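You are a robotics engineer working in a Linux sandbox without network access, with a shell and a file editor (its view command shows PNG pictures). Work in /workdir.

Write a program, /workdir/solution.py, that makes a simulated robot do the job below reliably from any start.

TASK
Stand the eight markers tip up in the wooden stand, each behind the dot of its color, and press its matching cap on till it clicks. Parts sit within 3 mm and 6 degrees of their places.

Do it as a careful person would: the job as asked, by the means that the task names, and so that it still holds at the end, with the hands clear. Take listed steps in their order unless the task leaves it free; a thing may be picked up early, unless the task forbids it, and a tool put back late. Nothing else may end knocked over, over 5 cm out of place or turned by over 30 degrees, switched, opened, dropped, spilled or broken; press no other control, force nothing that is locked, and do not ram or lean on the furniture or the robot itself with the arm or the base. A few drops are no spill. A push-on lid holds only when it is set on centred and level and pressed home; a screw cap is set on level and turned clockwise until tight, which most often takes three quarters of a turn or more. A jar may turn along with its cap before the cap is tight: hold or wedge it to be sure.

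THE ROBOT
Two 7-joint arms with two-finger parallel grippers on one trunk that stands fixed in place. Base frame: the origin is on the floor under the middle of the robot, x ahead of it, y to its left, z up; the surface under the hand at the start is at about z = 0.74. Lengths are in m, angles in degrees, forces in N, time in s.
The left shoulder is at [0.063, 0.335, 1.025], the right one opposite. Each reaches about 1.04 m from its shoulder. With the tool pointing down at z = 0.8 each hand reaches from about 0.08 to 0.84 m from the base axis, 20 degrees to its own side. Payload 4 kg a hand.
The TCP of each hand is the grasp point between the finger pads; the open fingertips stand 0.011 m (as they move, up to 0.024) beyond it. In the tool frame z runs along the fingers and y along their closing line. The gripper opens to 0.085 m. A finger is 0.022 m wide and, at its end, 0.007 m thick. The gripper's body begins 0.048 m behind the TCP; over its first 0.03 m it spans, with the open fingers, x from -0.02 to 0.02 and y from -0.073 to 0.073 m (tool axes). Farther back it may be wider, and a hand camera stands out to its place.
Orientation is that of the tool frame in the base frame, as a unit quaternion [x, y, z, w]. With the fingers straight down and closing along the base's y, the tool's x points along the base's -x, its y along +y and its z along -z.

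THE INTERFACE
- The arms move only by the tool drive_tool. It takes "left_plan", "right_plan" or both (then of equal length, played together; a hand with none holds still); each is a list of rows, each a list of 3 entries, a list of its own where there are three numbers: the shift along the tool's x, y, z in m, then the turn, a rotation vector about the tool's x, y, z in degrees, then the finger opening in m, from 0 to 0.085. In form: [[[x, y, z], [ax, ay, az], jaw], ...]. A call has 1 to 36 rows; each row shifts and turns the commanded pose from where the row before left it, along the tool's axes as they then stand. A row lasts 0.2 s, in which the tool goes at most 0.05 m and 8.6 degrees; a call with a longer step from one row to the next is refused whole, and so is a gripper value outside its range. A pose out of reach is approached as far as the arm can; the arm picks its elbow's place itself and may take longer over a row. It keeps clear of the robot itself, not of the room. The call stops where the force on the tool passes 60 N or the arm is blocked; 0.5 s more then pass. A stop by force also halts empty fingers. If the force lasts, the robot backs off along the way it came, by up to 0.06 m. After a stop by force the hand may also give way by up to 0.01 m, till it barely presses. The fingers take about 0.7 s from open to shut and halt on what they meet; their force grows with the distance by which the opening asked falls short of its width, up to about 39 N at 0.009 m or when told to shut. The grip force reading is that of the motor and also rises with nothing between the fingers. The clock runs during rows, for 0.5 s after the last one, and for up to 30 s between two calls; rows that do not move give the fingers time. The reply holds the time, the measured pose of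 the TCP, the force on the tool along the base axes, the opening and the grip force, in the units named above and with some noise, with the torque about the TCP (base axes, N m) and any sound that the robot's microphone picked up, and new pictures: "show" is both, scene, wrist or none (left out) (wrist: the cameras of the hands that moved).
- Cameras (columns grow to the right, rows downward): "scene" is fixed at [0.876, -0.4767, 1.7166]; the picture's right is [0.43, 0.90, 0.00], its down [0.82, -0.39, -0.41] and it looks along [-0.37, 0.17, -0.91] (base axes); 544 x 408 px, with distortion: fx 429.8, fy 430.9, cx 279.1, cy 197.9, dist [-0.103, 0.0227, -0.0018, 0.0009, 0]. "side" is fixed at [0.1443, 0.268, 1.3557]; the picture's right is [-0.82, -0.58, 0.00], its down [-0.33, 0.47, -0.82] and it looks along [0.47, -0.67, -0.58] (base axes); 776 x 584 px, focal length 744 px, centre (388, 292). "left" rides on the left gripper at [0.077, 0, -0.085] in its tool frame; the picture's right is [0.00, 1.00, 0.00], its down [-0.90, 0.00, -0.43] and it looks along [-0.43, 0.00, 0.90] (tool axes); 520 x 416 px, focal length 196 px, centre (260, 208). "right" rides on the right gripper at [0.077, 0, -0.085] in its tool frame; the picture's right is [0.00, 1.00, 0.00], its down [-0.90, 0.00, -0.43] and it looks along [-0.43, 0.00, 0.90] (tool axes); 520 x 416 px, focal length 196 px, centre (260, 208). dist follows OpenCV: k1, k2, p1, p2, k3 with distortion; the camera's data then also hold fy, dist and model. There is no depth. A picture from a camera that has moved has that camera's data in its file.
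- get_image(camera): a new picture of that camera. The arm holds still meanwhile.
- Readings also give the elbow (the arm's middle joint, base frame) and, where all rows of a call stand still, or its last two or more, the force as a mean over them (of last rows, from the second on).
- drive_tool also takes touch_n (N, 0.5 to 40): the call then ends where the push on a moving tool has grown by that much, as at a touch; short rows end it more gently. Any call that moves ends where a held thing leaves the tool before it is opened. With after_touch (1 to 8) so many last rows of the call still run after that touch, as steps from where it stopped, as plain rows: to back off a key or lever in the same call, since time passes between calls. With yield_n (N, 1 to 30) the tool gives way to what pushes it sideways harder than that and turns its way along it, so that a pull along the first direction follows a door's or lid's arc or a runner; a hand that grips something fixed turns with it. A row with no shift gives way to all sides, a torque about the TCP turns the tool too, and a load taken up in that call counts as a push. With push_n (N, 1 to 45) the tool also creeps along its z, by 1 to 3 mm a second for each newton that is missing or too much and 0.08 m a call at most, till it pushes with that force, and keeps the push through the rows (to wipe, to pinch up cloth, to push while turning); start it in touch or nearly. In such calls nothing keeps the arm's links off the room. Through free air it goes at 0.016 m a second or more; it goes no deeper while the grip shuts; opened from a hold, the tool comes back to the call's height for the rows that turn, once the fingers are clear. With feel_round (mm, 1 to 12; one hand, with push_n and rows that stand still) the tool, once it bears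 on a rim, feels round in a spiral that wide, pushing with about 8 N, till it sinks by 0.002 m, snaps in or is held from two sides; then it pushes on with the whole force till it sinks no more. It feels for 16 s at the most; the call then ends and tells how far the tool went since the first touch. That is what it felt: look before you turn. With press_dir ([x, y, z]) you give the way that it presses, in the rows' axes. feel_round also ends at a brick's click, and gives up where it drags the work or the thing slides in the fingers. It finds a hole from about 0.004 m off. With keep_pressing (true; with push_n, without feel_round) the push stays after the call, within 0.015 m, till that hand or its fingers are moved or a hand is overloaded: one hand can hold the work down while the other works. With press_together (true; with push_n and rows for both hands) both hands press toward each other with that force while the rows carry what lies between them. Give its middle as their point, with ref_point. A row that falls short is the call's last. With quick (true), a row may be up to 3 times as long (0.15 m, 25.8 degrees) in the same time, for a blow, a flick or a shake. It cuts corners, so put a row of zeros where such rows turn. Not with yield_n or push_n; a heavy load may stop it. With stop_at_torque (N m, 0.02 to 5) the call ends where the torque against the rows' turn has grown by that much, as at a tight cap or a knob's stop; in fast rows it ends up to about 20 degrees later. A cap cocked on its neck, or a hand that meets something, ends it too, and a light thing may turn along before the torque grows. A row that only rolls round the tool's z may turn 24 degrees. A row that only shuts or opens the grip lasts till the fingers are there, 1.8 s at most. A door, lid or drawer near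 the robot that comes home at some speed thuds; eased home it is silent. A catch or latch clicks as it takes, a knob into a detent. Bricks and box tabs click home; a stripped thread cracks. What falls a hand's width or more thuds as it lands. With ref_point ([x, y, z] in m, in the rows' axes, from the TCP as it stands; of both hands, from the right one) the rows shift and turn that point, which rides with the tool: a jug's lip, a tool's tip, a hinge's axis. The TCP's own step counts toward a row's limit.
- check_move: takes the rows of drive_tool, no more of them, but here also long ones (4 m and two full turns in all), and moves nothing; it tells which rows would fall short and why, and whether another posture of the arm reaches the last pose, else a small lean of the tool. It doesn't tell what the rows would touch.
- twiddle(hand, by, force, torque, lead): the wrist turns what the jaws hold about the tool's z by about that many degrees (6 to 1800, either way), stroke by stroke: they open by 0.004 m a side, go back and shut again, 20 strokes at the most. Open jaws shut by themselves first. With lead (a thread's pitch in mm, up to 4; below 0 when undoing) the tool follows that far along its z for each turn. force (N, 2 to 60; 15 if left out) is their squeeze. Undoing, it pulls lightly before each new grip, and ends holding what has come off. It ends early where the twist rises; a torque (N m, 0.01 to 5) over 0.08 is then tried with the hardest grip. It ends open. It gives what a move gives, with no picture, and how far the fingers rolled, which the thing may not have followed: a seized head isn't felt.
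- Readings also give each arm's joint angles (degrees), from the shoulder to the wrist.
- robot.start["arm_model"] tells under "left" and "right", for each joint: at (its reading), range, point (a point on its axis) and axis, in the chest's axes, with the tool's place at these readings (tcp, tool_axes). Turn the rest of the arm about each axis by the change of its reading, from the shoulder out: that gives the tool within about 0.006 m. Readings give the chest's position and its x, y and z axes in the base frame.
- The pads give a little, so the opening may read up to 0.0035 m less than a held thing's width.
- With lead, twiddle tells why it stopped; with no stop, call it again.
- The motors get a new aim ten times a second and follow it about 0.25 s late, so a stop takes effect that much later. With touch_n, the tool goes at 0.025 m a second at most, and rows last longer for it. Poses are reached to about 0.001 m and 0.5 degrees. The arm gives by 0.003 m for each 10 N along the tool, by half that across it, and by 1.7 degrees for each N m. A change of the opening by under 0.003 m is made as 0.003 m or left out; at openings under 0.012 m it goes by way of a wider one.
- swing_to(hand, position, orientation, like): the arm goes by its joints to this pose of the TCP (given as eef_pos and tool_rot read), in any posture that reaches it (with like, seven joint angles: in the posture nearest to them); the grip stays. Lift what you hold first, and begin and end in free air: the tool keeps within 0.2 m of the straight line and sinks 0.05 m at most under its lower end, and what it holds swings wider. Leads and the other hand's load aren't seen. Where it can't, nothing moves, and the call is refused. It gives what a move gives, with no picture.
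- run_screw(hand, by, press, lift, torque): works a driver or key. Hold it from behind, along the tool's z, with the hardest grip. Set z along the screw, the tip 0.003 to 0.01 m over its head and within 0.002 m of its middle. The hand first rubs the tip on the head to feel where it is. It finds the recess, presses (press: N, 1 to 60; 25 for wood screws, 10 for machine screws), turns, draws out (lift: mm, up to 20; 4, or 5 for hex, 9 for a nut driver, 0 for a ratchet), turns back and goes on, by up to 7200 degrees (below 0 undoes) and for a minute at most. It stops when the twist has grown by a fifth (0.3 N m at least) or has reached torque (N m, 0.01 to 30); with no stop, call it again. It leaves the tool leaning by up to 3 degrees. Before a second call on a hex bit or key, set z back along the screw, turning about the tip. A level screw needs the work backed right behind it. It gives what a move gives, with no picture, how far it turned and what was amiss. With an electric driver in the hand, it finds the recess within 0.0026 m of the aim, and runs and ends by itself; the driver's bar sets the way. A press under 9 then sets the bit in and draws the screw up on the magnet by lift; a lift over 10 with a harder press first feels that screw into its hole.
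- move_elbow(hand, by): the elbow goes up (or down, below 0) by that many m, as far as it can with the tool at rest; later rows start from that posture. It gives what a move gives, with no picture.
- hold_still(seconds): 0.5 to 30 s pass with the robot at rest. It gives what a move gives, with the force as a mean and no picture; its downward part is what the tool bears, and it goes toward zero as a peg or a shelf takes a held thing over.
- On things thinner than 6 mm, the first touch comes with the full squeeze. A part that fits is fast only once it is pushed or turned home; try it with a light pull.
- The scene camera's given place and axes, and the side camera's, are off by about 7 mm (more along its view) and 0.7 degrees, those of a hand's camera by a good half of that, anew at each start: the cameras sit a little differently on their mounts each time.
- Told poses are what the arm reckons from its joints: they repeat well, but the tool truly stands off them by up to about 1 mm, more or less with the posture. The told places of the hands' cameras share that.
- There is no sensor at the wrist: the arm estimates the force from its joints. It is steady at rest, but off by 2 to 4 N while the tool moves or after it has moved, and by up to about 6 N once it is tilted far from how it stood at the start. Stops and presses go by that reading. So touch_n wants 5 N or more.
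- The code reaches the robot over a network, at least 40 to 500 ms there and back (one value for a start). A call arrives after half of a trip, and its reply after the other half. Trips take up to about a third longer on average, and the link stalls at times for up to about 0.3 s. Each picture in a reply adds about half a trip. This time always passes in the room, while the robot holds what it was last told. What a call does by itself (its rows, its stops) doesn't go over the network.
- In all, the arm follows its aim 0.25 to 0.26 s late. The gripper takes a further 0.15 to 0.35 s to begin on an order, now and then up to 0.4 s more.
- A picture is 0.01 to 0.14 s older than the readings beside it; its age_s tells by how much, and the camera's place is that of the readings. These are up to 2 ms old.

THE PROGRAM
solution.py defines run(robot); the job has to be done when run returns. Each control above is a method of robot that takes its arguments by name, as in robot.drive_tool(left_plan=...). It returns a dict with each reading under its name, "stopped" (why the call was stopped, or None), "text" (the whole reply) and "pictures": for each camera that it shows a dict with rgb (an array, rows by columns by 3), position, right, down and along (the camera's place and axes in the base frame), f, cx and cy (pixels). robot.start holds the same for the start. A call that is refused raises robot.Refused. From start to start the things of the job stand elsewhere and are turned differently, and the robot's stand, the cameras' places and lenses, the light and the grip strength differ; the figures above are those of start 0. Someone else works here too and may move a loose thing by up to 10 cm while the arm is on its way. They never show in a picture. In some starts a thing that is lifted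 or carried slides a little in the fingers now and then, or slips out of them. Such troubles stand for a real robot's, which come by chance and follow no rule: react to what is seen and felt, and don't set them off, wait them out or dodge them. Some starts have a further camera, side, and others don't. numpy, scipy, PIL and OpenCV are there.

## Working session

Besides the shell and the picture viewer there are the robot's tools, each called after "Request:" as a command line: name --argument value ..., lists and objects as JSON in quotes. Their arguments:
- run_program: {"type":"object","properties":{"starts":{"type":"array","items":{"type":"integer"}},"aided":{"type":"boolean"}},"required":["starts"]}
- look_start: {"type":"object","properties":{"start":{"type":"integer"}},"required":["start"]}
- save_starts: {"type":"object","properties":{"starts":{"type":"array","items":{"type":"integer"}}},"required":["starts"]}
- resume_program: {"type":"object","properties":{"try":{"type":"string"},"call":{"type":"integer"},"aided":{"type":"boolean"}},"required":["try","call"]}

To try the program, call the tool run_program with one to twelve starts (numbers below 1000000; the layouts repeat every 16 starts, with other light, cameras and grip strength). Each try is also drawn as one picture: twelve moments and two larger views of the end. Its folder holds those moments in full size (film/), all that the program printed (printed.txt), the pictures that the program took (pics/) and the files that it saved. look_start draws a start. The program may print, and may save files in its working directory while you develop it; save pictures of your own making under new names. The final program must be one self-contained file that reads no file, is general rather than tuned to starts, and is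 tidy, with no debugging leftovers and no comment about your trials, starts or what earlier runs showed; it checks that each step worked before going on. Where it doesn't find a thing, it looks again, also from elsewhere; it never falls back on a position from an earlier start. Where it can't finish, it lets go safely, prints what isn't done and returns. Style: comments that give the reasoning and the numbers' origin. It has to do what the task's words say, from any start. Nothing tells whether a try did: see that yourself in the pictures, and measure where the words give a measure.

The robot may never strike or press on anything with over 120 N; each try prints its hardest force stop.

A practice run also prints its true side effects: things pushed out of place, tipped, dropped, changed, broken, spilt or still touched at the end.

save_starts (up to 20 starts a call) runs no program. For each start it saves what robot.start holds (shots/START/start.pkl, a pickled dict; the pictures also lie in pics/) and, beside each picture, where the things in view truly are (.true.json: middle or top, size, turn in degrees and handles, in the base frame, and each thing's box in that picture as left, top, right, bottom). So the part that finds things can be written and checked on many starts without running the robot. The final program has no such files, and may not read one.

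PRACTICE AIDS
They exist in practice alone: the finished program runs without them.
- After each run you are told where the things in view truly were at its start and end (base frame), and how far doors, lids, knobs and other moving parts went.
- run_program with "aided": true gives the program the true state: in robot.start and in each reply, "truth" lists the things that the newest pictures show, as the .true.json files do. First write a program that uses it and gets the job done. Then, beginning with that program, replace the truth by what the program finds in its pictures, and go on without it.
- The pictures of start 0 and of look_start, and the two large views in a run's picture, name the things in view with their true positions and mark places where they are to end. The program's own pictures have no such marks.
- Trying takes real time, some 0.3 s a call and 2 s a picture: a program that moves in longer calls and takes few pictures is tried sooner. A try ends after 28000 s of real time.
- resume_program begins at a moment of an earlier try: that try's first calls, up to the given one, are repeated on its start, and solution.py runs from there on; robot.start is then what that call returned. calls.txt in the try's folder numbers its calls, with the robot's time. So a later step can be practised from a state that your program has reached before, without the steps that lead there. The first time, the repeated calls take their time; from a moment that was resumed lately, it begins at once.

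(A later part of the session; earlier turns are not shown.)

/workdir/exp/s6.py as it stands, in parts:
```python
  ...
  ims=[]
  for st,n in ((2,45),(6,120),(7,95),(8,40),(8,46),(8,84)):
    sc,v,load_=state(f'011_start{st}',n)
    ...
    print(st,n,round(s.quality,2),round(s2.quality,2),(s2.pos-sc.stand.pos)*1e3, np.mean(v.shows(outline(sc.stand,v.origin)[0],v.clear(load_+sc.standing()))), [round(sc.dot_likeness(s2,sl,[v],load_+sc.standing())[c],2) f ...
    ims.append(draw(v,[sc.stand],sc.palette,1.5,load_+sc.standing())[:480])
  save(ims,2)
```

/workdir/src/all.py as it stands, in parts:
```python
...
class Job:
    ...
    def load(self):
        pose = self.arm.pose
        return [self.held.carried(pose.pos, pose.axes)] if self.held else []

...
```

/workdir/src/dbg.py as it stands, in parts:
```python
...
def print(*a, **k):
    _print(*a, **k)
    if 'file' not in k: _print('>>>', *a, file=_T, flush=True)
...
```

```bash
cd /workdir && for s in 1 2 3 4 6 7 8; do echo "== $s"; grep -n ">>>" runs/011_start$s/trace.txt | cut -c1-150; done; sed -n 362,386p runs/011_start5/trace.txt | cut -c1-200; grep -n "find_stand" runs/011_start5/trace.txt | sed -n 40,100p | cut -c1-140
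```

```text
== 1
118:>>> orange marker: the orange marker slipped out
350:>>> brown marker: it is not as it was
362:>>> brown marker: the brown marker slipped out
439:>>> black marker: the black marker slipped out
489:>>> black marker: the hand touched something
756:>>> All eight markers stand, with their caps on.
757:>>> calls [654, 141] real 1093 cpu 40
== 2
216:>>> green marker: the stand has moved
230:>>> green marker: the stand has moved
298:>>> purple marker: the stand has moved
630:>>> All eight markers stand, with their caps on.
631:>>> calls [636, 121] real 972 cpu 31
== 3
662:>>> All eight markers stand, with their caps on.
663:>>> calls [687, 126] real 950 cpu 35
== 4
476:>>> black marker: it is nowhere to be seen
750:>>> black marker: it is nowhere to be seen
809:>>> black marker: it is nowhere to be seen
826:>>> Not done: the black marker is not in its place; the black cap is not in its place
827:>>> calls [712, 176] real 1098 cpu 48
== 6
61:>>> red cap: the red cap slipped out
139:>>> green cap: the hand touched something
148:>>> green cap: the hand touched something
157:>>> green cap: the hand touched something
190:>>> green cap: the hand touched something
199:>>> green cap: the hand touched something
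283:>>> orange marker: the orange marker slipped out
486:>>> purple marker: the purple marker slipped out
670:>>> orange cap: the stand was out of sight
821:>>> brown cap: the stand was out of sight
891:>>> All eight markers stand, with their caps on.
892:>>> calls [762, 168] real 1111 cpu 48
== 7
491:>>> green cap: the stand was out of sight
640:>>> All eight markers stand, with their caps on.
641:>>> calls [630, 127] real 1011 cpu 34
== 8
224:>>> brown marker: the stand was out of sight
253:>>> brown marker: the stand was out of sight
289:>>> purple marker: it is not as it was
322:>>> blue marker: the blue marker slipped out
450:>>> yellow marker: the stand was out of sight
479:>>> yellow marker: the yellow marker slipped out
570:>>> orange marker: the orange marker slipped out
625:>>> orange marker: the orange marker slipped out
951:>>> All eight markers stand, with their caps on.
952:>>> calls [790, 179] real 1138 cpu 61
recover #357
take #358 [marker,brown]
      CHECK right hand would fall short: row 11, 12, 13, 14, 15, 16 (row 11: joint 4 at its end (1 is at the shoulder); short by 0.007 m and 3.0 degrees; another posture of the arm reaches the last po
      CHECK right hand would fall short: row 11, 12, 13, 14, 15, 16 (row 11: joint 4 at its end (1 is at the shoulder); short by 0.01 m and 6.0 degrees; another posture of the arm reaches the last pos
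      CHECK right hand would fall short: row 6, 7, 8, 9 (row 6: joint 4 at its end (1 is at the shoulder); short by 0.004 m and 2.0 degrees; another posture of the arm reaches the last pose)
      CHECK right hand would fall short: row 11, 12, 13, 14, 15, 16 (row 11: joint 4 at its end (1 is at the shoulder); short by 0.006 m and 3.0 degrees; another posture of the arm reaches the last po
>>> brown marker: no room for the hand
recover #362
take #363 [marker,brown]
      CHECK right hand would fall short: row 12, 13, 14, 15, 16 (row 12: joint 4 at its end (1 is at the shoulder); short by 0.011 m and 7.0 degrees; another posture of the arm reaches the last pose)
      CHECK right hand would fall short: row 12, 13, 14, 15, 16 (row 12: joint 4 at its end (1 is at the shoulder); short by 0.01 m and 6.0 degrees; another posture of the arm reaches the last pose)
      CHECK right hand would fall short: row 11, 12, 13, 14, 15, 16 (row 11: joint 4 at its end (1 is at the shoulder); short by 0.01 m and 6.0 degrees; another posture of the arm reaches the last pos
      CHECK right hand would fall short: row 11, 12, 13, 14, 15, 16 (row 11: joint 4 at its end (1 is at the shoulder); short by 0.01 m and 6.0 degrees; another posture of the arm reaches the last pos
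>>> brown marker: no room for the hand
let_go #367
take #367 [marker,black]
   choose -> G(180,0,-3) 
   go P([ 689.5 -564.9  915.3] [179.8   0.    0. ]) -> None J[-8, 62, 51, 36, -44, 92, 35] t584.9
   find_stand -> <wood stand [ 620.  -378.9  771.7] [ 0.998 -0.071  0.   ] q0.76> err [ 3.  -0.9 -0.3] tilt 0 [View68]
   find -> <black marker [ 693.3 -564.8  760.1] [1.    0.    0.012] q0.93> err [ 0.3 -0.8  0.1] tilt 90 [View68][marker,black]
   go P([ 690.3 -564.9  832.6] [180.   0.   0.]) -> None J[-5, 66, 51, 45, -46, 82, 39] t588.0
   find -> <black marker [ 693.6 -564.6  761. ] [ 1.    -0.     0.023] q0.90> err [ 0.6 -0.6  1. ] tilt 90 [View69][marker,black]
      #374 t592.5 [0.6909, -0.5644, 0.7785] F [2.2, -1.9, 0.9] w 0.0324 
   lower_to P([ 690.6 -564.6  778.4] [180.   0.   0.]) -> 0.0001 
put_down #376
305:   find_stand -> <wood stand [ 617.7 -378.7  771.8] [ 0.999 -0.043  0.   ] q0.97> err [ 0.7 -0.7 -0.2] tilt 0 [View58,View59,View60,View
344:   find_stand -> <wood stand [ 617.7 -378.5  771.6] [ 0.999 -0.042  0.   ] q0.96> err [ 0.7 -0.5 -0.4] tilt 0 [View63,View64,View65,View
380:   find_stand -> <wood stand [ 620.  -378.9  771.7] [ 0.998 -0.071  0.   ] q0.76> err [ 3.  -0.9 -0.3] tilt 0 [View68]
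390:   find_stand -> <wood stand [ 617.3 -378.6  772.3] [ 0.999 -0.041  0.   ] q0.97> err [ 0.3 -0.6  0.3] tilt 0 [View70]
397:   find_stand -> <wood stand [ 617.4 -378.7  772.3] [ 0.999 -0.04   0.   ] q0.95> err [ 0.4 -0.7  0.3] tilt 0 [View71]
403:   find_stand -> <wood stand [ 617.8 -378.8  771.9] [ 0.999 -0.044  0.   ] q0.95> err [ 0.8 -0.8 -0.1] tilt 0 [View72]
411:   find_stand -> <wood stand [ 617.6 -378.3  771.8] [ 0.999 -0.043  0.   ] q0.87> err [ 0.6 -0.3 -0.2] tilt 0 [View73]
414:   find_stand -> <wood stand [ 617.7 -378.6  772. ] [ 0.999 -0.043  0.   ] q0.68> err [ 0.7 -0.6 -0. ] tilt 0 [View74]
417:   find_stand -> <wood stand [ 617.5 -379.9  771.8] [ 0.999 -0.043  0.   ] q0.77> err [ 0.5  0.1 -0.2] tilt 0 [View75]
422:   find_stand -> <wood stand [ 617.8 -379.8  771.8] [ 0.999 -0.041  0.   ] q0.77> err [ 0.8  0.2 -0.2] tilt 0 [View76]
426:   find_stand -> <wood stand [ 617.4 -379.7  771.8] [ 0.999 -0.042  0.   ] q0.83> err [ 0.4  0.3 -0.2] tilt 0 [View77]
435:   find_stand -> <wood stand [ 617.8 -379.8  771.8] [ 0.999 -0.042  0.   ] q0.98> err [ 0.8  0.2 -0.2] tilt 0 [View78]
438:   find_stand -> <wood stand [ 617.6 -379.9  771.8] [ 0.999 -0.043  0.   ] q0.99> err [ 0.6  0.1 -0.2] tilt 0 [View79]
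444:   find_stand -> <wood stand [ 617.7 -380.   771.8] [ 0.999 -0.042  0.   ] q0.99> err [ 0.7 -0.  -0.2] tilt 0 [View80]
457:   find_stand -> <wood stand [ 617.9 -379.7  771.7] [ 0.999 -0.043  0.   ] q0.99> err [ 0.9  0.3 -0.3] tilt 0 [View82]
460:   find_stand -> <wood stand [ 617.5 -379.8  771.8] [ 0.999 -0.043  0.   ] q0.99> err [ 0.5  0.2 -0.2] tilt 0 [View83]
468:   find_stand -> <wood stand [ 617.5 -379.8  771.7] [ 0.999 -0.043  0.   ] q0.99> err [ 0.5  0.2 -0.3] tilt 0 [View84]
473:   find_stand -> <wood stand [ 617.7 -379.7  771.8] [ 0.999 -0.043  0.   ] q0.92> err [ 0.7  0.3 -0.2] tilt 0 [View85]
477:   find_stand -> <wood stand [ 617.8 -379.8  772. ] [ 0.999 -0.044  0.   ] q0.90> err [ 0.8  0.2 -0. ] tilt 0 [View86]
486:   find_stand -> <wood stand [ 617.8 -379.7  771.8] [ 0.999 -0.043  0.   ] q0.99> err [ 0.8  0.3 -0.2] tilt 0 [View87]
489:   find_stand -> <wood stand [ 617.9 -379.7  771.8] [ 0.999 -0.043  0.   ] q0.99> err [ 0.9  0.3 -0.2] tilt 0 [View88]
497:   find_stand -> <wood stand [ 617.8 -379.7  771.9] [ 0.999 -0.043  0.   ] q0.99> err [ 0.8  0.3 -0.1] tilt 0 [View89]
526:   find_stand -> <wood stand [ 617.6 -379.8  771.6] [ 0.999 -0.042  0.   ] q0.97> err [ 0.6  0.2 -0.4] tilt 0 [View90,View91,View92,View
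561:   find_stand -> <wood stand [ 617.9 -379.8  771.6] [ 0.999 -0.043  0.   ] q0.98> err [ 0.9  0.2 -0.4] tilt 0 [View95,View96,View97,View
605:   find_stand -> <wood stand [ 617.6 -379.9  772. ] [ 0.999 -0.043  0.   ] q0.98> err [ 0.6  0.1 -0. ] tilt 0 [View102]
608:   find_stand -> <wood stand [ 617.7 -379.7  771.6] [ 0.999 -0.043  0.   ] q0.99> err [ 0.7  0.3 -0.4] tilt 0 [View103]
616:   find_stand -> <wood stand [ 617.8 -379.8  772. ] [ 0.999 -0.043  0.   ] q0.98> err [ 0.8  0.2 -0. ] tilt 0 [View104]
632:   find_stand -> <wood stand [ 617.6 -380.   771.8] [ 0.999 -0.043  0.   ] q0.98> err [ 0.6 -0.  -0.2] tilt 0 [View107]
635:   find_stand -> <wood stand [ 617.9 -379.9  771.9] [ 0.999 -0.043  0.   ] q0.98> err [ 0.9  0.1 -0.1] tilt 0 [View108]
643:   find_stand -> <wood stand [ 617.7 -379.9  771.8] [ 0.999 -0.043  0.   ] q0.98> err [ 0.7  0.1 -0.2] tilt 0 [View109]
672:   find_stand -> <wood stand [ 617.7 -379.9  771.7] [ 0.999 -0.042  0.   ] q0.97> err [ 0.7  0.1 -0.3] tilt 0 [View110,View111,View112,V
705:   find_stand -> <wood stand [ 617.7 -379.8  771.7] [ 0.999 -0.043  0.   ] q0.96> err [ 0.7  0.2 -0.3] tilt 0 [View115,View116,View117,V
730:   find_stand -> <wood stand [ 617.8 -379.4  771.7] [ 0.999 -0.041  0.   ] q0.80> err [ 0.8  0.6 -0.3] tilt 0 [View120]
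742:   find_stand -> <wood stand [ 617.5 -379.8  771.9] [ 0.999 -0.043  0.   ] q0.98> err [ 0.5  0.2 -0.1] tilt 0 [View122]
745:   find_stand -> <wood stand [ 617.8 -380.   772. ] [ 0.999 -0.043  0.   ] q0.98> err [ 0.8  0.  -0. ] tilt 0 [View123]
754:   find_stand -> <wood stand [ 617.5 -379.8  771.9] [ 0.999 -0.043  0.   ] q0.98> err [ 0.5  0.2 -0.1] tilt 0 [View124]
758:   find_stand -> <wood stand [ 617.9 -380.   771.8] [ 0.999 -0.042  0.   ] q0.97> err [ 0.9  0.  -0.2] tilt 0 [View125]
760:   find_stand -> <wood stand [ 618.  -380.1  772. ] [ 0.999 -0.042  0.   ] q0.92> err [ 1.  -0.1  0. ] tilt 0 [View126]
774:   find_stand -> <wood stand [ 617.8 -380.3  771.8] [ 0.999 -0.042  0.   ] q0.98> err [ 0.8 -0.3 -0.2] tilt 0 [View127]
873:   find_stand -> <wood stand [ 617.9 -379.9  771.8] [ 0.999 -0.043  0.   ] q0.93> err [ 0.9  0.1 -0.2] tilt 0 [View131]
876:   find_stand -> <wood stand [ 618.  -379.9  771.8] [ 0.999 -0.043  0.   ] q0.88> err [ 1.   0.1 -0.2] tilt 0 [View132]
882:   find_stand -> <wood stand [ 617.9 -379.9  771.9] [ 0.999 -0.042  0.   ] q0.88> err [ 0.9  0.1 -0.1] tilt 0 [View133]
886:   find_stand -> <wood stand [ 618.  -380.2  771.9] [ 0.999 -0.043  0.   ] q0.93> err [ 1.  -0.2 -0.1] tilt 0 [View134]
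888:   find_stand -> <wood stand [ 617.9 -380.1  771.9] [ 0.999 -0.043  0.   ] q0.93> err [ 0.9 -0.1 -0.1] tilt 0 [View135]
901:   find_stand -> <wood stand [ 617.8 -380.   771.9] [ 0.999 -0.042  0.   ] q0.94> err [ 0.8  0.  -0.1] tilt 0 [View136]
903:   find_stand -> <wood stand [ 618.  -380.1  771.9] [ 0.999 -0.042  0.   ] q0.91> err [ 1.  -0.1 -0.1] tilt 0 [View137]
919:   find_stand -> <wood stand [ 617.7 -380.   771.5] [ 0.999 -0.043  0.   ] q0.96> err [ 0.7 -0.  -0.5] tilt 0 [View138,View139,View140,V
950:   find_stand -> <wood stand [ 617.8 -379.9  771.7] [ 0.999 -0.042  0.   ] q0.94> err [ 0.8  0.1 -0.3] tilt 0 [View143,View144,View145,V
981:   find_stand -> <wood stand [ 617.8 -379.8  771.5] [ 0.999 -0.042  0.   ] q0.96> err [ 0.8  0.2 -0.5] tilt 0 [View148,View149,View150,V
1008:   find_stand -> <wood stand [ 617.9 -380.2  771.7] [ 0.999 -0.043  0.   ] q0.88> err [ 0.9 -0.2 -0.3] tilt 0 [View153]
1010:   find_stand -> <wood stand [ 617.8 -380.   771.8] [ 0.999 -0.043  0.   ] q0.92> err [ 0.8  0.  -0.2] tilt 0 [View154]
```

```bash
cd /workdir && cat > exp/mv.py <<'E'
import pickle,sys,numpy as np
for st in range(1,9):
    log=pickle.load(open(f'runs/011_start{st}/log.pkl','rb'))
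    s0=pickle.load(open(f'shots/{st}/start.pkl','rb'))
    import json,glob
    last={}
    for f in glob.glob(f'shots/{st}/pics/*.true.json'):
        j=json.load(open(f)); j=j if isinstance(j,list) else j.get('things',j)
        for t in j: last[t['name']]=(np.array(t['centre']),-1)
    touched=set(); print('==',st)
    for i,(name,kw,e) in enumerate(log):
        if 'right_eef_pos' not in e: continue
        p=np.array(e['right_eef_pos'])
        if e['right_gripper_width']<0.022 and last:
            n=min((k for k in last if 'marker' in k and 'stand' not in k and 'rack' not in k),key=lambda k:np.linalg.norm(last[k][0]-p))
            if np.linalg.norm(last[n][0]-p)<0.04: touched.add(n)
        for t in e.get('truth') or []:
            c=np.array(t['centre']); n=t['name']
            if n in last and np.linalg.norm(c-last[n][0])>0.004 and n not in touched:
                print(n,last[n],'->',c,i,e['time_s'],p)
            last[n]=(c,i)
E
python3 exp/mv.py; sed -n 340,352p runs/011_start1/trace.txt | cut -c1-200;  sed -n 280,290p runs/011_start8/trace.txt | cut -c1-200
```

```text
== 1
== 2
== 3
== 4
== 5
== 6
== 7
== 8
   go P([ 420.  -202.8  820.6] [90.  -0.9  0. ]) -> None J[68, 55, 80, 118, -61, 66, -49] t698.2
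   grip View68 <brown marker [-3.1 -0.  17.5] [-1.     0.    -0.016] q0.75> -> <brown marker [-2.4  0.2 16.6] [-1.    -0.    -0.007] q0.87> err [ 0.5 -0.5 -0.1] tilt 91
   find_stand -> <wood stand [ 592.9 -367.6  772.1] [ 0.999 -0.035  0.   ] q0.93> err [-1.1  0.4  0.1] tilt 0 [View68]
      #318 t706.4 [0.4203, -0.2029, 0.7642] F [-1.5, 0.3, 3.6] w 0.0157 
   lower_to P([ 420.2 -202.3  763.8] [90.  -0.4  0. ]) -> 0.0004 
take #320 [marker,brown]
   choose -> G(90,-45,-3) 
   go P([ 420.1 -194.4  820.9] [ 90.2 -45.    0. ]) -> None J[84, 82, 86, 96, -38, 78, -85] t713.7
   find_stand -> <wood stand [ 594.  -367.8  771.3] [ 0.999 -0.033  0.   ] q0.86> err [ 0.   0.2 -0.7] tilt 0 [View69]
   find -> <brown marker [ 411.3 -200.7  748.1] [-0.008  1.     0.   ] q0.97> err [ 0.3 -0.7  0.1] tilt 90 [View69][marker,brown]
>>> brown marker: it is not as it was
recover #323
take #324 [marker,brown]
   grip View57 <purple marker [ 2.6  0.  17.8] [ 1.     0.    -0.024] q0.90> -> <purple marker [ 2.6  0.7 18. ] [ 1.    -0.    -0.011] q0.83> err [0.1 1.3 0.8] tilt 92
   find_stand -> <wood stand [ 531.4 -351.4  772.1] [-0.997  0.078  0.   ] q0.96> err [0.4 0.6 0.1] tilt 0 [View57]
      #256 t474.0 [0.3799, -0.3625, 0.7678] F [1.0, 0.0, 5.2] w 0.016 stopped in row 7 (right hand): the force on the tool changed by as much as was asked; the 
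   lower_to P([ 379.3 -362.4  765.2] [270.    0.6   0. ]) -> 0.0026 
take #258 [marker,purple]
   choose -> G(90,-45,-3) 
   go P([ 380.5 -353.9  823. ] [ 90.2 -45.    0. ]) -> None J[74, 64, 70, 123, -22, 42, -86] t486.4
   find_stand -> <wood stand [ 530.8 -351.4  771.9] [-0.997  0.077  0.   ] q0.95> err [-0.2  0.6 -0.1] tilt 0 [View58]
   find -> <purple marker [ 372.7 -361.   748.1] [-0.002  1.     0.   ] q0.97> err [-0.3  0.   0.1] tilt 90 [View58][marker,purple]
>>> purple marker: it is not as it was
recover #262
```

```bash
cd /workdir && sed -i 's/((2,45),(6,120),(7,95),(8,40),(8,46),(8,84))/((2,45),(6,120),(6,151),(5,68),(7,95),(8,40),(8,46),(8,84))/; s/sc.palette,1.5,load_+sc.standing())\[:480\]/sc.palette,1.3,load_+sc.standing())[:400]/' exp/s6.py && python3 exp/s6.py
```

```text
2 45 0.63 0.74 [ 0.094 -0.239  0.   ] 0.125 [nan, nan, nan, nan, nan, nan, nan, np.float32(0.97)]
6 120 0.54 0.55 [ 1.117 -0.014  0.   ] 0.08223684210526316 [nan, nan, nan, nan, nan, np.float32(0.85), nan, nan]
6 151 0.48 0.71 [-0.383 -0.047  0.   ] 0.09210526315789473 [nan, nan, nan, np.float32(0.98), nan, nan, nan, nan]
5 68 0.78 0.77 [ 2.402 -0.314  0.   ] 0.20394736842105263 [nan, nan, np.float32(0.98), np.float32(0.98), nan, nan, nan, nan]
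7 95 0.0 0.94 [-0.247 -0.111  0.   ] 0.08881578947368421 [np.float32(0.27), nan, nan, nan, nan, nan, nan, nan]
8 40 0.0 0.79 [0.756 0.078 0.   ] 0.2730263157894737 [np.float32(0.04), np.float32(0.0), np.float32(0.0), nan, nan, nan, nan, nan]
8 46 0.0 0.79 [0.068 0.153 0.   ] 0.27960526315789475 [np.float32(0.07), np.float32(0.0), np.float32(0.01), nan, nan, nan, nan, nan]
8 84 0.65 0.65 [-0.91   0.087  0.   ] 0.07894736842105263 [np.float32(0.99), nan, nan, nan, nan, nan, nan, nan]
```

View /workdir/v/a.png

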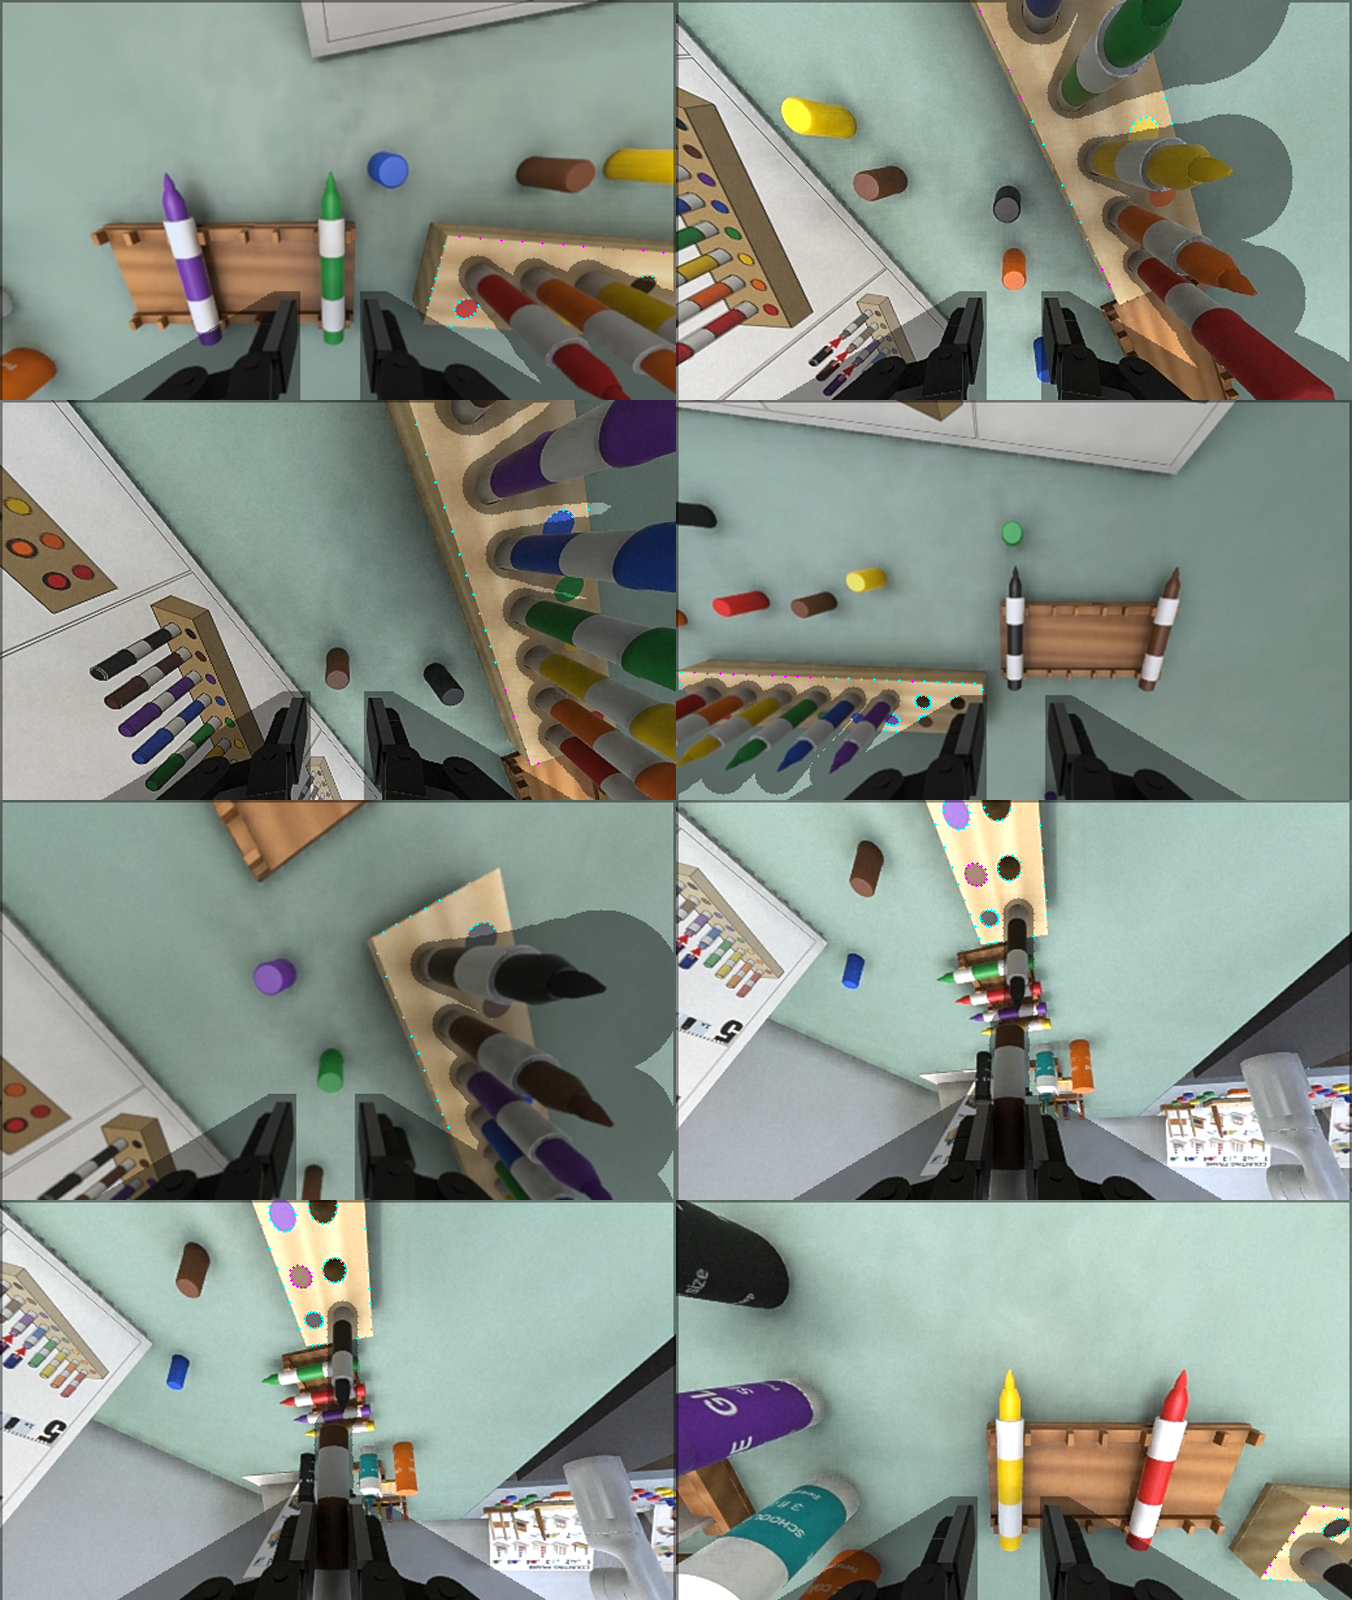

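```bash
cd /workdir && cat > exp/others.py <<'E'
import json,glob,numpy as np
for st in range(16):
    th={}
    for f in glob.glob(f'shots/{st}/pics/*.true.json'):
        j=json.load(open(f)); j=j if isinstance(j,list) else j.get('things',j)
        for t in j: th[t['name']]=t
    ms=[t['centre'] for n,t in th.items() if n.endswith(' marker')]
    ms=np.array(ms)
    print('==',st,'markers y',ms[:,1].min(),ms[:,1].max(),'x',ms[:,0].min())
    for n,t in th.items():
        if n.endswith(' marker') or n.endswith('marker cap') or n=='marker stand': continue
        c=t.get('centre') or t.get('top')
        if c and -1.0<c[1]<0.3 and c[0]<0.95: print('   ',n,c,t.get('size'))
E
python3 exp/others.py | cut -c1-130
```

```text
== 0 markers y -0.705 -0.014 x 0.593
== 1 markers y -0.705 -0.014 x 0.593
== 2 markers y -0.705 -0.014 x 0.593
== 3 markers y -0.755 -0.064 x 0.593
== 4 markers y -0.705 -0.014 x 0.593
== 5 markers y -0.705 -0.014 x 0.693
== 6 markers y -0.705 -0.014 x 0.593
== 7 markers y -0.705 -0.014 x 0.593
== 8 markers y -0.705 -0.014 x 0.593
== 9 markers y -0.755 -0.064 x 0.643
== 10 markers y -0.705 -0.014 x 0.593
== 11 markers y -0.705 -0.014 x 0.593
== 12 markers y -0.705 -0.014 x 0.593
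== 13 markers y -0.705 -0.014 x 0.593
== 14 markers y -0.705 -0.014 x 0.593
== 15 markers y -0.705 -0.014 x 0.593
```

```bash
cd /workdir && python3 - <<'E'
import cv2,numpy as np,glob
for part,sts in enumerate((range(0,8),range(8,16))):
    ims=[]
    for st in sts:
        f=glob.glob(f'shots/{st}/pics/*scene.png')[0]
        im=cv2.imread(f); im=cv2.resize(im,None,fx=1.35,fy=1.35,interpolation=cv2.INTER_CUBIC)[130:500]
        cv2.putText(im,str(st),(10,30),0,1,(0,0,255),2); ims.append(im)
    cv2.imwrite(f'v/l{part}.png',np.vstack([np.hstack(ims[i:i+2]) for i in range(0,8,2)]))
E
```

```text
(no output)
```

View /workdir/v/l0.png

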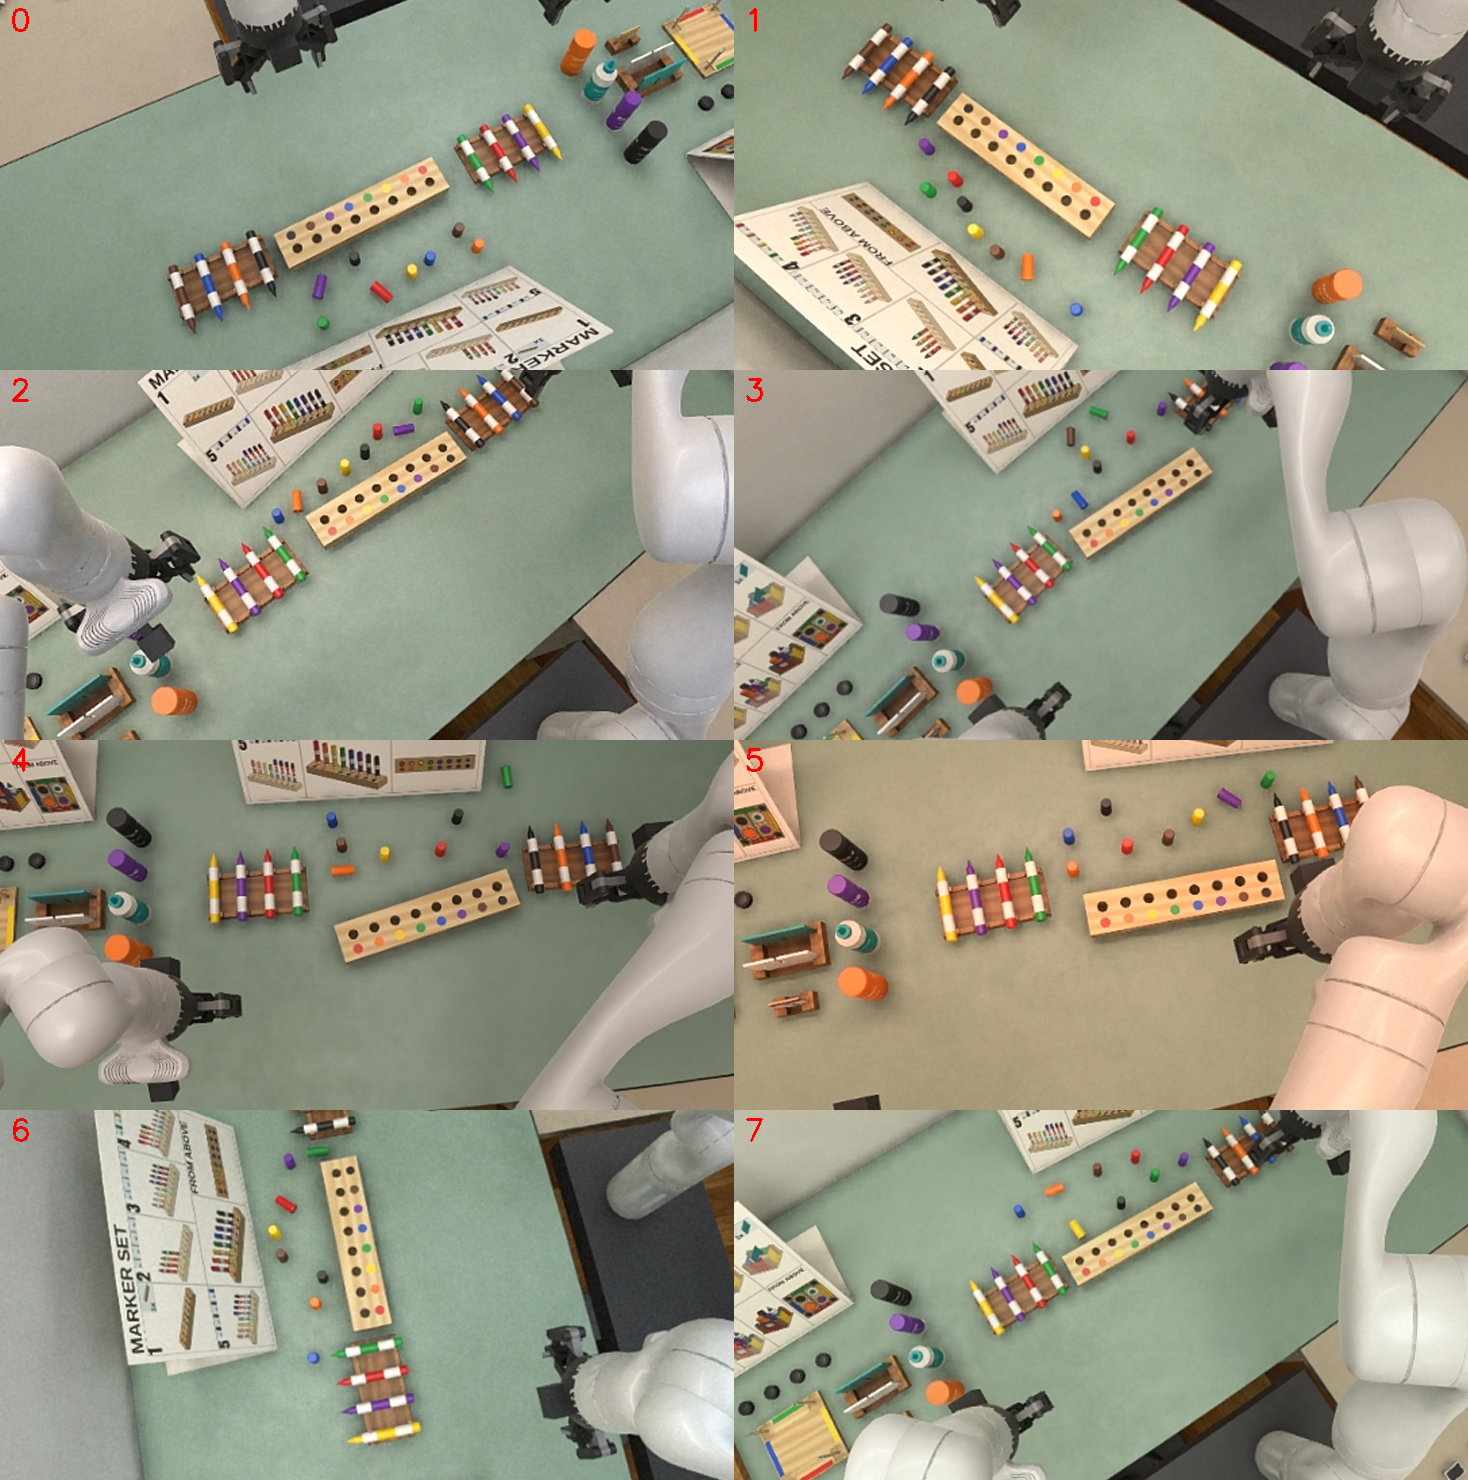

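View /workdir/v/l1.png

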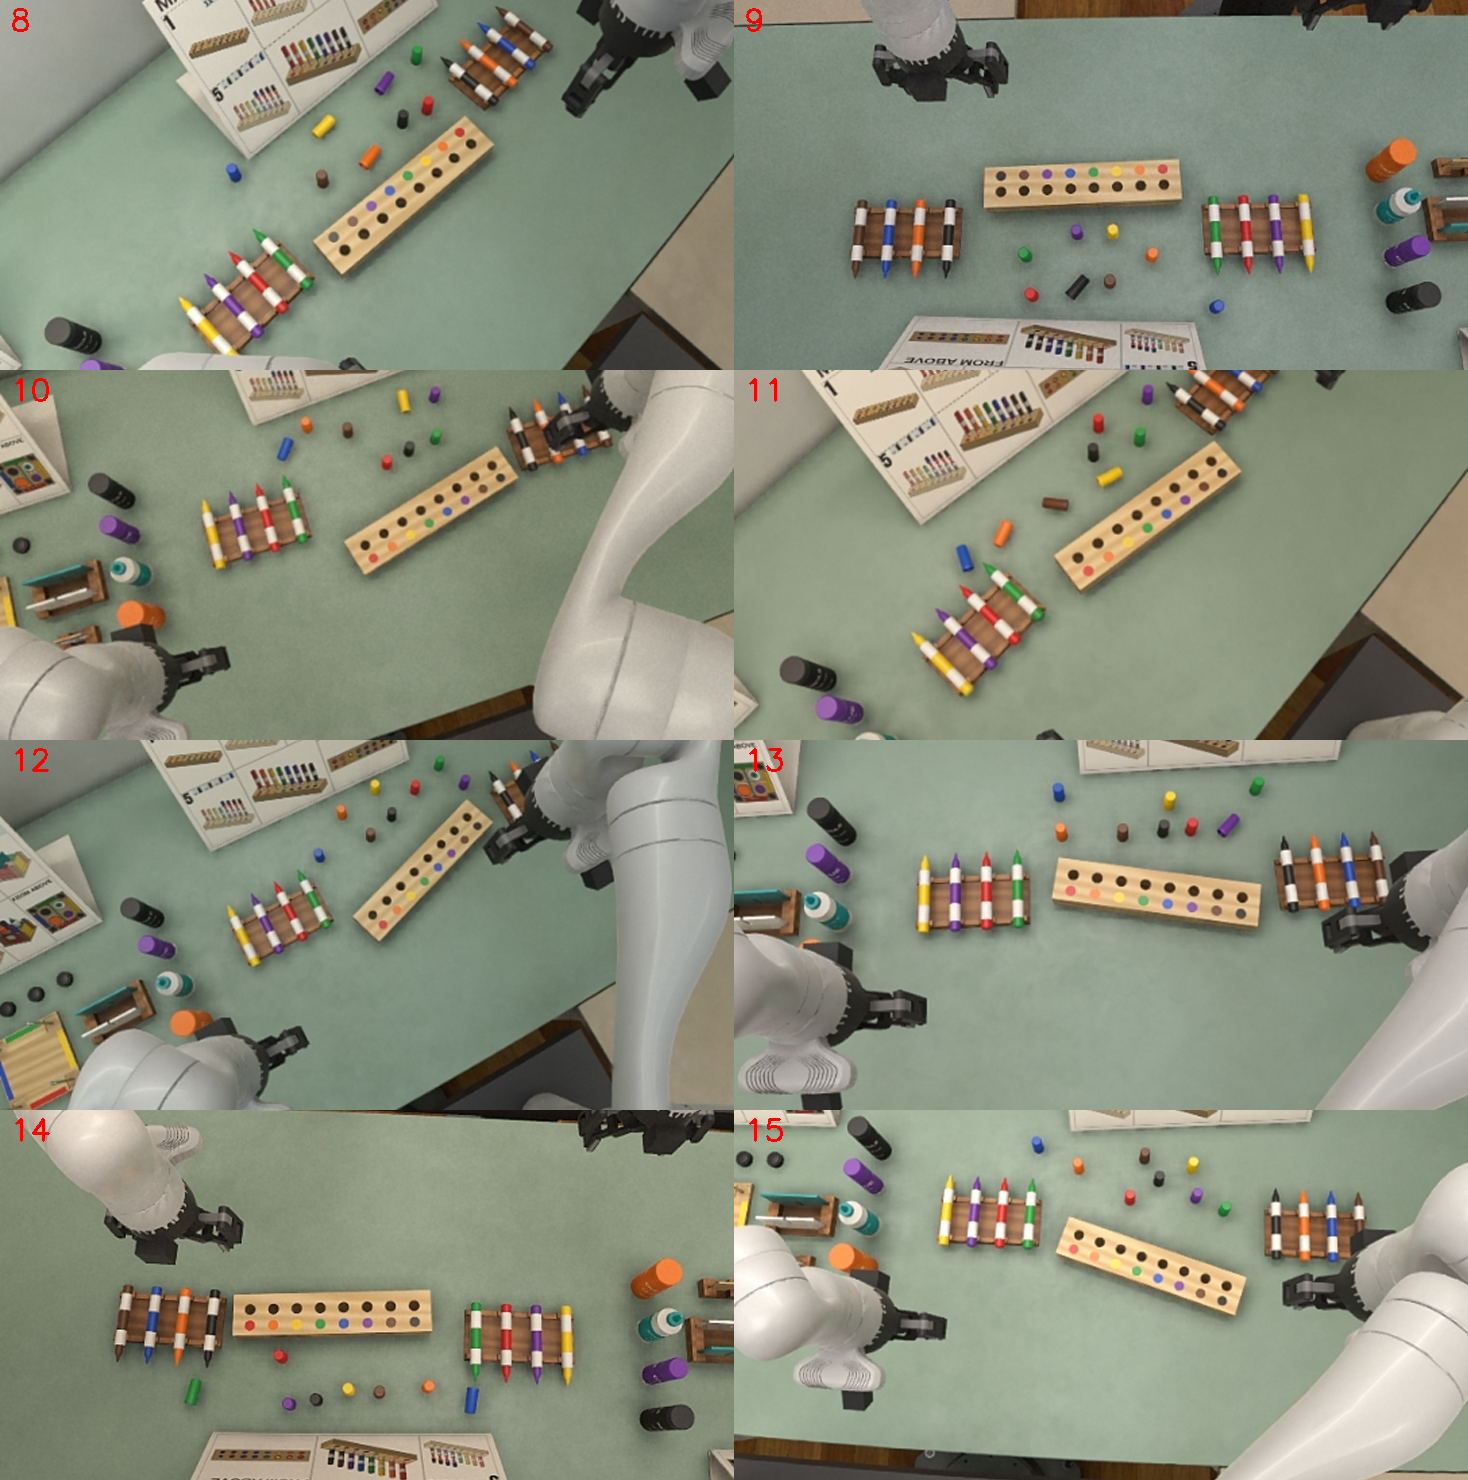

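```bash
cd /workdir && sed -n 128,225p runs/011_start6/trace.txt | grep -v "find -> <.* marker\|find_stand\|end_bright" | cut -c1-230 | awk '!/find -> </ || /green/' | head -70; sed -n 476,500p runs/011_start1/trace.txt | cut -c1-200
```

```text
   lower_to P([ 411.4 -631.4  773.1] [135.   44.5   0. ]) -> 0.0005 
   boxed_in <red cap [ 400.3 -619.6  758.6] [ 0.003 -0.003  1.   ] q0.92> -> False 
   boxed_in <orange cap [ 662.5 -247.4  759.1] [0. 0. 1.] q0.70> -> False 
   boxed_in <yellow cap [ 710.7 -384.2  759.1] [0. 0. 1.] q0.78> -> False 
take #96 [cap,green]
   choose -> G(173,0,0) 
   go P([ 611.4 -521.6  820.6] [173.2   0.    0. ]) -> None J[-22, 50, -6, 73, 6, 58, 8] t215.4
   find -> <green cap [ 611.4 -521.9  749.1] [-0.997  0.077  0.   ] q0.74> err [ 0.4 -0.9  0.1] tilt 90 [View28][cap,green]
      #102 t221.3 [0.6105, -0.5221, 0.7692] F [-1.5, 0.7, 6.2] w 0.032 
   lower_to P([ 611.4 -521.9  765.6] [175.6   0.    0. ]) -> 0.0036 
>>> green cap: the hand touched something
recover #102
take #103 [cap,green]
   choose -> G(176,0,0) 
   go P([ 611.4 -521.9  820.6] [175.6   0.    0. ]) -> None J[-23, 50, -7, 73, 6, 58, 11] t225.1
   find -> <green cap [ 611.6 -521.9  749.1] [-0.994  0.108  0.   ] q0.75> err [ 0.6 -0.9  0.1] tilt 90 [View29][cap,green]
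      #110 t231.8 [0.6115, -0.5221, 0.7694] F [-1.4, 1.1, 6.9] w 0.032 
   lower_to P([ 611.6 -521.9  765.6] [173.8   0.    0. ]) -> 0.0038 
>>> green cap: the hand touched something
recover #110
take #111 [cap,green]
   choose -> G(174,0,0) 
   go P([ 611.6 -521.9  820.6] [173.8   0.    0. ]) -> None J[-22, 50, -6, 73, 6, 58, 9] t235.5
   find -> <green cap [ 611.5 -522.2  749.1] [-0.994  0.106  0.   ] q0.86> err [ 0.5 -1.2  0.1] tilt 90 [View30][cap,green]
      #118 t242.4 [0.6115, -0.5227, 0.7696] F [-0.7, -0.7, 2.2] w 0.032 stopped in row 10 (right hand): the force on the tool changed by as much as was asked; the
   lower_to P([ 611.5 -522.2  765.6] [173.9   0.    0. ]) -> 0.0040 
>>> green cap: the hand touched something
recover #118
survey_until #119 <function Job.recover.<locals>.<lambda> at 0x7f47dca46d40>
   go P([ 550. -700. 1000.] [90.  0.  0.]) -> None J[-32, 46, 13, 47, -9, 88, -48] t250.0
   go P([ 550. -515. 1000.] [90.  0.  0.]) -> None J[-14, 32, 13, 72, -7, 77, -64] t253.5
   go P([ 550. -330. 1000.] [90.  0.  0.]) -> None J[6, 27, 9, 80, -4, 73, -86] t256.9
   go P([ 550. -145. 1000.] [90.  0.  0.]) -> None J[25, 31, 7, 73, -4, 76, -108] t260.4
   go P([ 550.   40. 1000.] [90.  0.  0.]) -> None J[39, 45, 7, 46, -6, 88, -124] t263.9
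   find -> <green cap [ 611.1 -521.4  749.1] [-0.994  0.111  0.   ] q0.88> err [ 0.1 -0.4  0.1] tilt 90 [View31,View32,View33,View34][cap,green]
   read_table -> None [(array([ 0.7485, -0.182 ,  0.7401]), array([ 0.7625, -0.6   ,  0.7401]))] table 0.7400664244503196 mount [-0.001  -0.0002 -0.0069 -0.0009 -0.0033  0.0007] ['black', 'brown', 'purple', 'blue', 'green', 'yello
take #129 [cap,green]
   choose -> G(-6,0,0) 
   go P([ 611.1 -521.4  820.6] [-6.4  0.   0. ]) -> None J[-5, 51, 27, 74, -24, 60, -150] t273.2
   find -> <green cap [ 611.4 -522.   749.1] [-0.994  0.106  0.   ] q0.87> err [ 0.4 -1.   0.1] tilt 90 [View36][cap,green]
      #134 t278.2 [0.6118, -0.5217, 0.7695] F [-2.3, 1.7, 8.5] w 0.032 
   lower_to P([ 611.4 -522.   765.6] [-6.1  0.   0. ]) -> 0.0039 
>>> green cap: the hand touched something
recover #134
take #135 [cap,green]
   choose -> G(-6,0,0) 
   go P([ 611.4 -522.   820.6] [-6.1  0.   0. ]) -> None J[-5, 51, 28, 74, -24, 61, -150] t282.0
   find -> <green cap [ 611.4 -522.   749.1] [-0.993  0.117  0.   ] q0.91> err [ 0.4 -1.   0.1] tilt 90 [View37][cap,green]
      #142 t288.8 [0.6114, -0.5224, 0.7694] F [-2.5, 2.5, 8.0] w 0.032 
   lower_to P([ 611.4 -522.   765.6] [-6.7  0.   0. ]) -> 0.0038 
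>>> green cap: the hand touched something
recover #142
take #143 [cap,green]
   choose -> G(-7,-10,0) 
   go P([ 613.1 -522.2  822.1] [ -6.7 -10.    0. ]) -> None J[-6, 58, 29, 58, -21, 78, -156] t292.8
   find -> <green cap [ 611.2 -522.2  749.1] [-0.994  0.109  0.   ] q0.88> err [ 0.2 -1.2  0.1] tilt 90 [View38][cap,green]
      #148 t297.8 [0.6132, -0.522, 0.77] F [-1.0, 0.2, 6.7] w 0.032 
   lower_to P([ 612.9 -522.4  767.1] [ -6.3 -10.    0. ]) -> 0.0029 
put_down #150
   choose -> [[ 0.4    -0.4     0.7401],270,180] 
   go P([ 400.  -402.3  823.2] [270.   -9.5   0. ]) -> None J[-56, 40, -53, 119, 34, 41, 73] t312.4
   grip View39 <green cap [-0.9 -0.  19.3] [0.986 0.    0.166] q0.88> -> <green cap [ 0.4  0.1 17.9] [ 0.985 -0.     0.173] q0.91> err [-0.5 -0.6  1. ] tilt 90
      #158 t319.1 [0.4002, -0.4031, 0.7679] F [1.3, -0.8, 7.2] w 0.0184 
   lower_to P([ 399.9 -403.5  765.6] [270. -10.   0.]) -> 0.0023 
take #160 [cap,green]
find_mouth #160 [cap,green]
   go P([ 400.4 -426.8  850. ] [90.3 20.   0. ]) -> None J[-40, 30, -12, 113, -16, 48, -50] t330.7
   find -> <green cap [ 407.  -401.   749.1] [-0.005  1.     0.   ] q0.68> err [-0.  -2.   0.1] tilt 90 [View40][cap,green]
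   go P([ 399.5 -237.5  812.7] [ 90.3 -35.    0. ]) -> None J[56, 43, 26, 110, 14, 51, -134] t335.2
   find -> <green cap [ 407.1 -399.6  750.3] [-0.     1.    -0.007] q0.88> err [ 0.1 -0.6  1.3] tilt 90 [View41][cap,green]
   find -> <purple cap [ 659.2 -511.7  759.1] [0. 0. 1.] q0.95> err [-0.8  1.3  0.1] tilt 0 [View87,View88,View89,View90][cap,purple]
   find -> <brown cap [ 724.7 -317.6  759.1] [0. 0. 1.] q0.95> err [-1.3  0.4  0.1] tilt 0 [View87,View88,View89,View90][cap,brown]
   find -> <black cap [ 696.  -403.8  759.1] [0. 0. 1.] q0.93>  [View87,View88,View89,View90][cap,black]
   read_table -> None [(array([ 0.771 , -0.14  ,  0.7401]), array([ 0.765 , -0.554 ,  0.7401]))] table 0.7400922907566204 mount [ 0.0005 -0.0021  0.002   0.0008 -0.0016 -0.0039] ['black', 'brown', 'pu
take #397 [marker,black]
   choose -> G(138,0,-3) 
   go P([ 588.9 -567.6  915.7] [137.8   0.    0. ]) -> None J[2, 52, 59, 69, -43, 81, 10] t876.1
   find_stand -> <wood stand [ 592.4 -368.   772.1] [ 0.999 -0.033  0.   ] q0.91> err [-0.6  0.   0.1] tilt 0 [View92]
   find -> <black marker [ 589.7 -569.4  755.2] [ 0.73  -0.673  0.122] q0.88> err [-1.3  0.6 -3.8] tilt 81 [View92][marker,black]
   go P([ 587.5 -567.4  827.3] [137.3   0.    0. ]) -> None J[2, 58, 56, 76, -48, 70, 14] t879.9
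   find -> <black marker [ 591.  -569.8  758.6] [ 0.727 -0.67   0.148] q0.88> err [-0.   0.2 -0.4] tilt 81 [View93][marker,black]
      #405 t886.8 [0.5893, -0.5676, 0.782] F [-2.2, 1.3, 2.3] w 0.032 stopped in row 10 (right hand): the force on the tool changed by as much as was asked; the
   lower_to P([ 588.8 -567.8  775.7] [137.4   0.    0. ]) -> 0.0063 
>>> black marker: the hand touched something
recover #405
take #406 [marker,black]
   choose -> G(137,0,-3) 
   go P([ 588.8 -567.8  830.7] [137.4   0.    0. ]) -> None J[2, 57, 55, 76, -48, 71, 13] t891.2
   find -> <black marker [ 591.4 -570.3  759.9] [ 0.726 -0.67   0.158] q0.85> err [ 0.4 -0.3  0.9] tilt 81 [View94][marker,black]
      #413 t899.2 [0.5897, -0.5687, 0.7778] F [-1.8, 0.0, 2.1] w 0.032 
   lower_to P([ 589.2 -568.2  776.9] [137.3   0.    0. ]) -> 0.0009 
put_down #415
   choose -> [[ 0.44   -0.4     0.7401],270,180] 
   go P([ 440.  -399.2  821.4] [270.    9.3   0. ]) -> None J[19, 32, 30, 119, -12, 32, 107] t911.2
   grip View95 <black marker [ 2.2  0.  18.2] [ 0.987 -0.    -0.161] q0.85> -> <black marker [ 2.7 -0.4 17.5] [ 0.987  0.    -0.159] q0.84> err [0.  1.4 0.9] tilt 91
```

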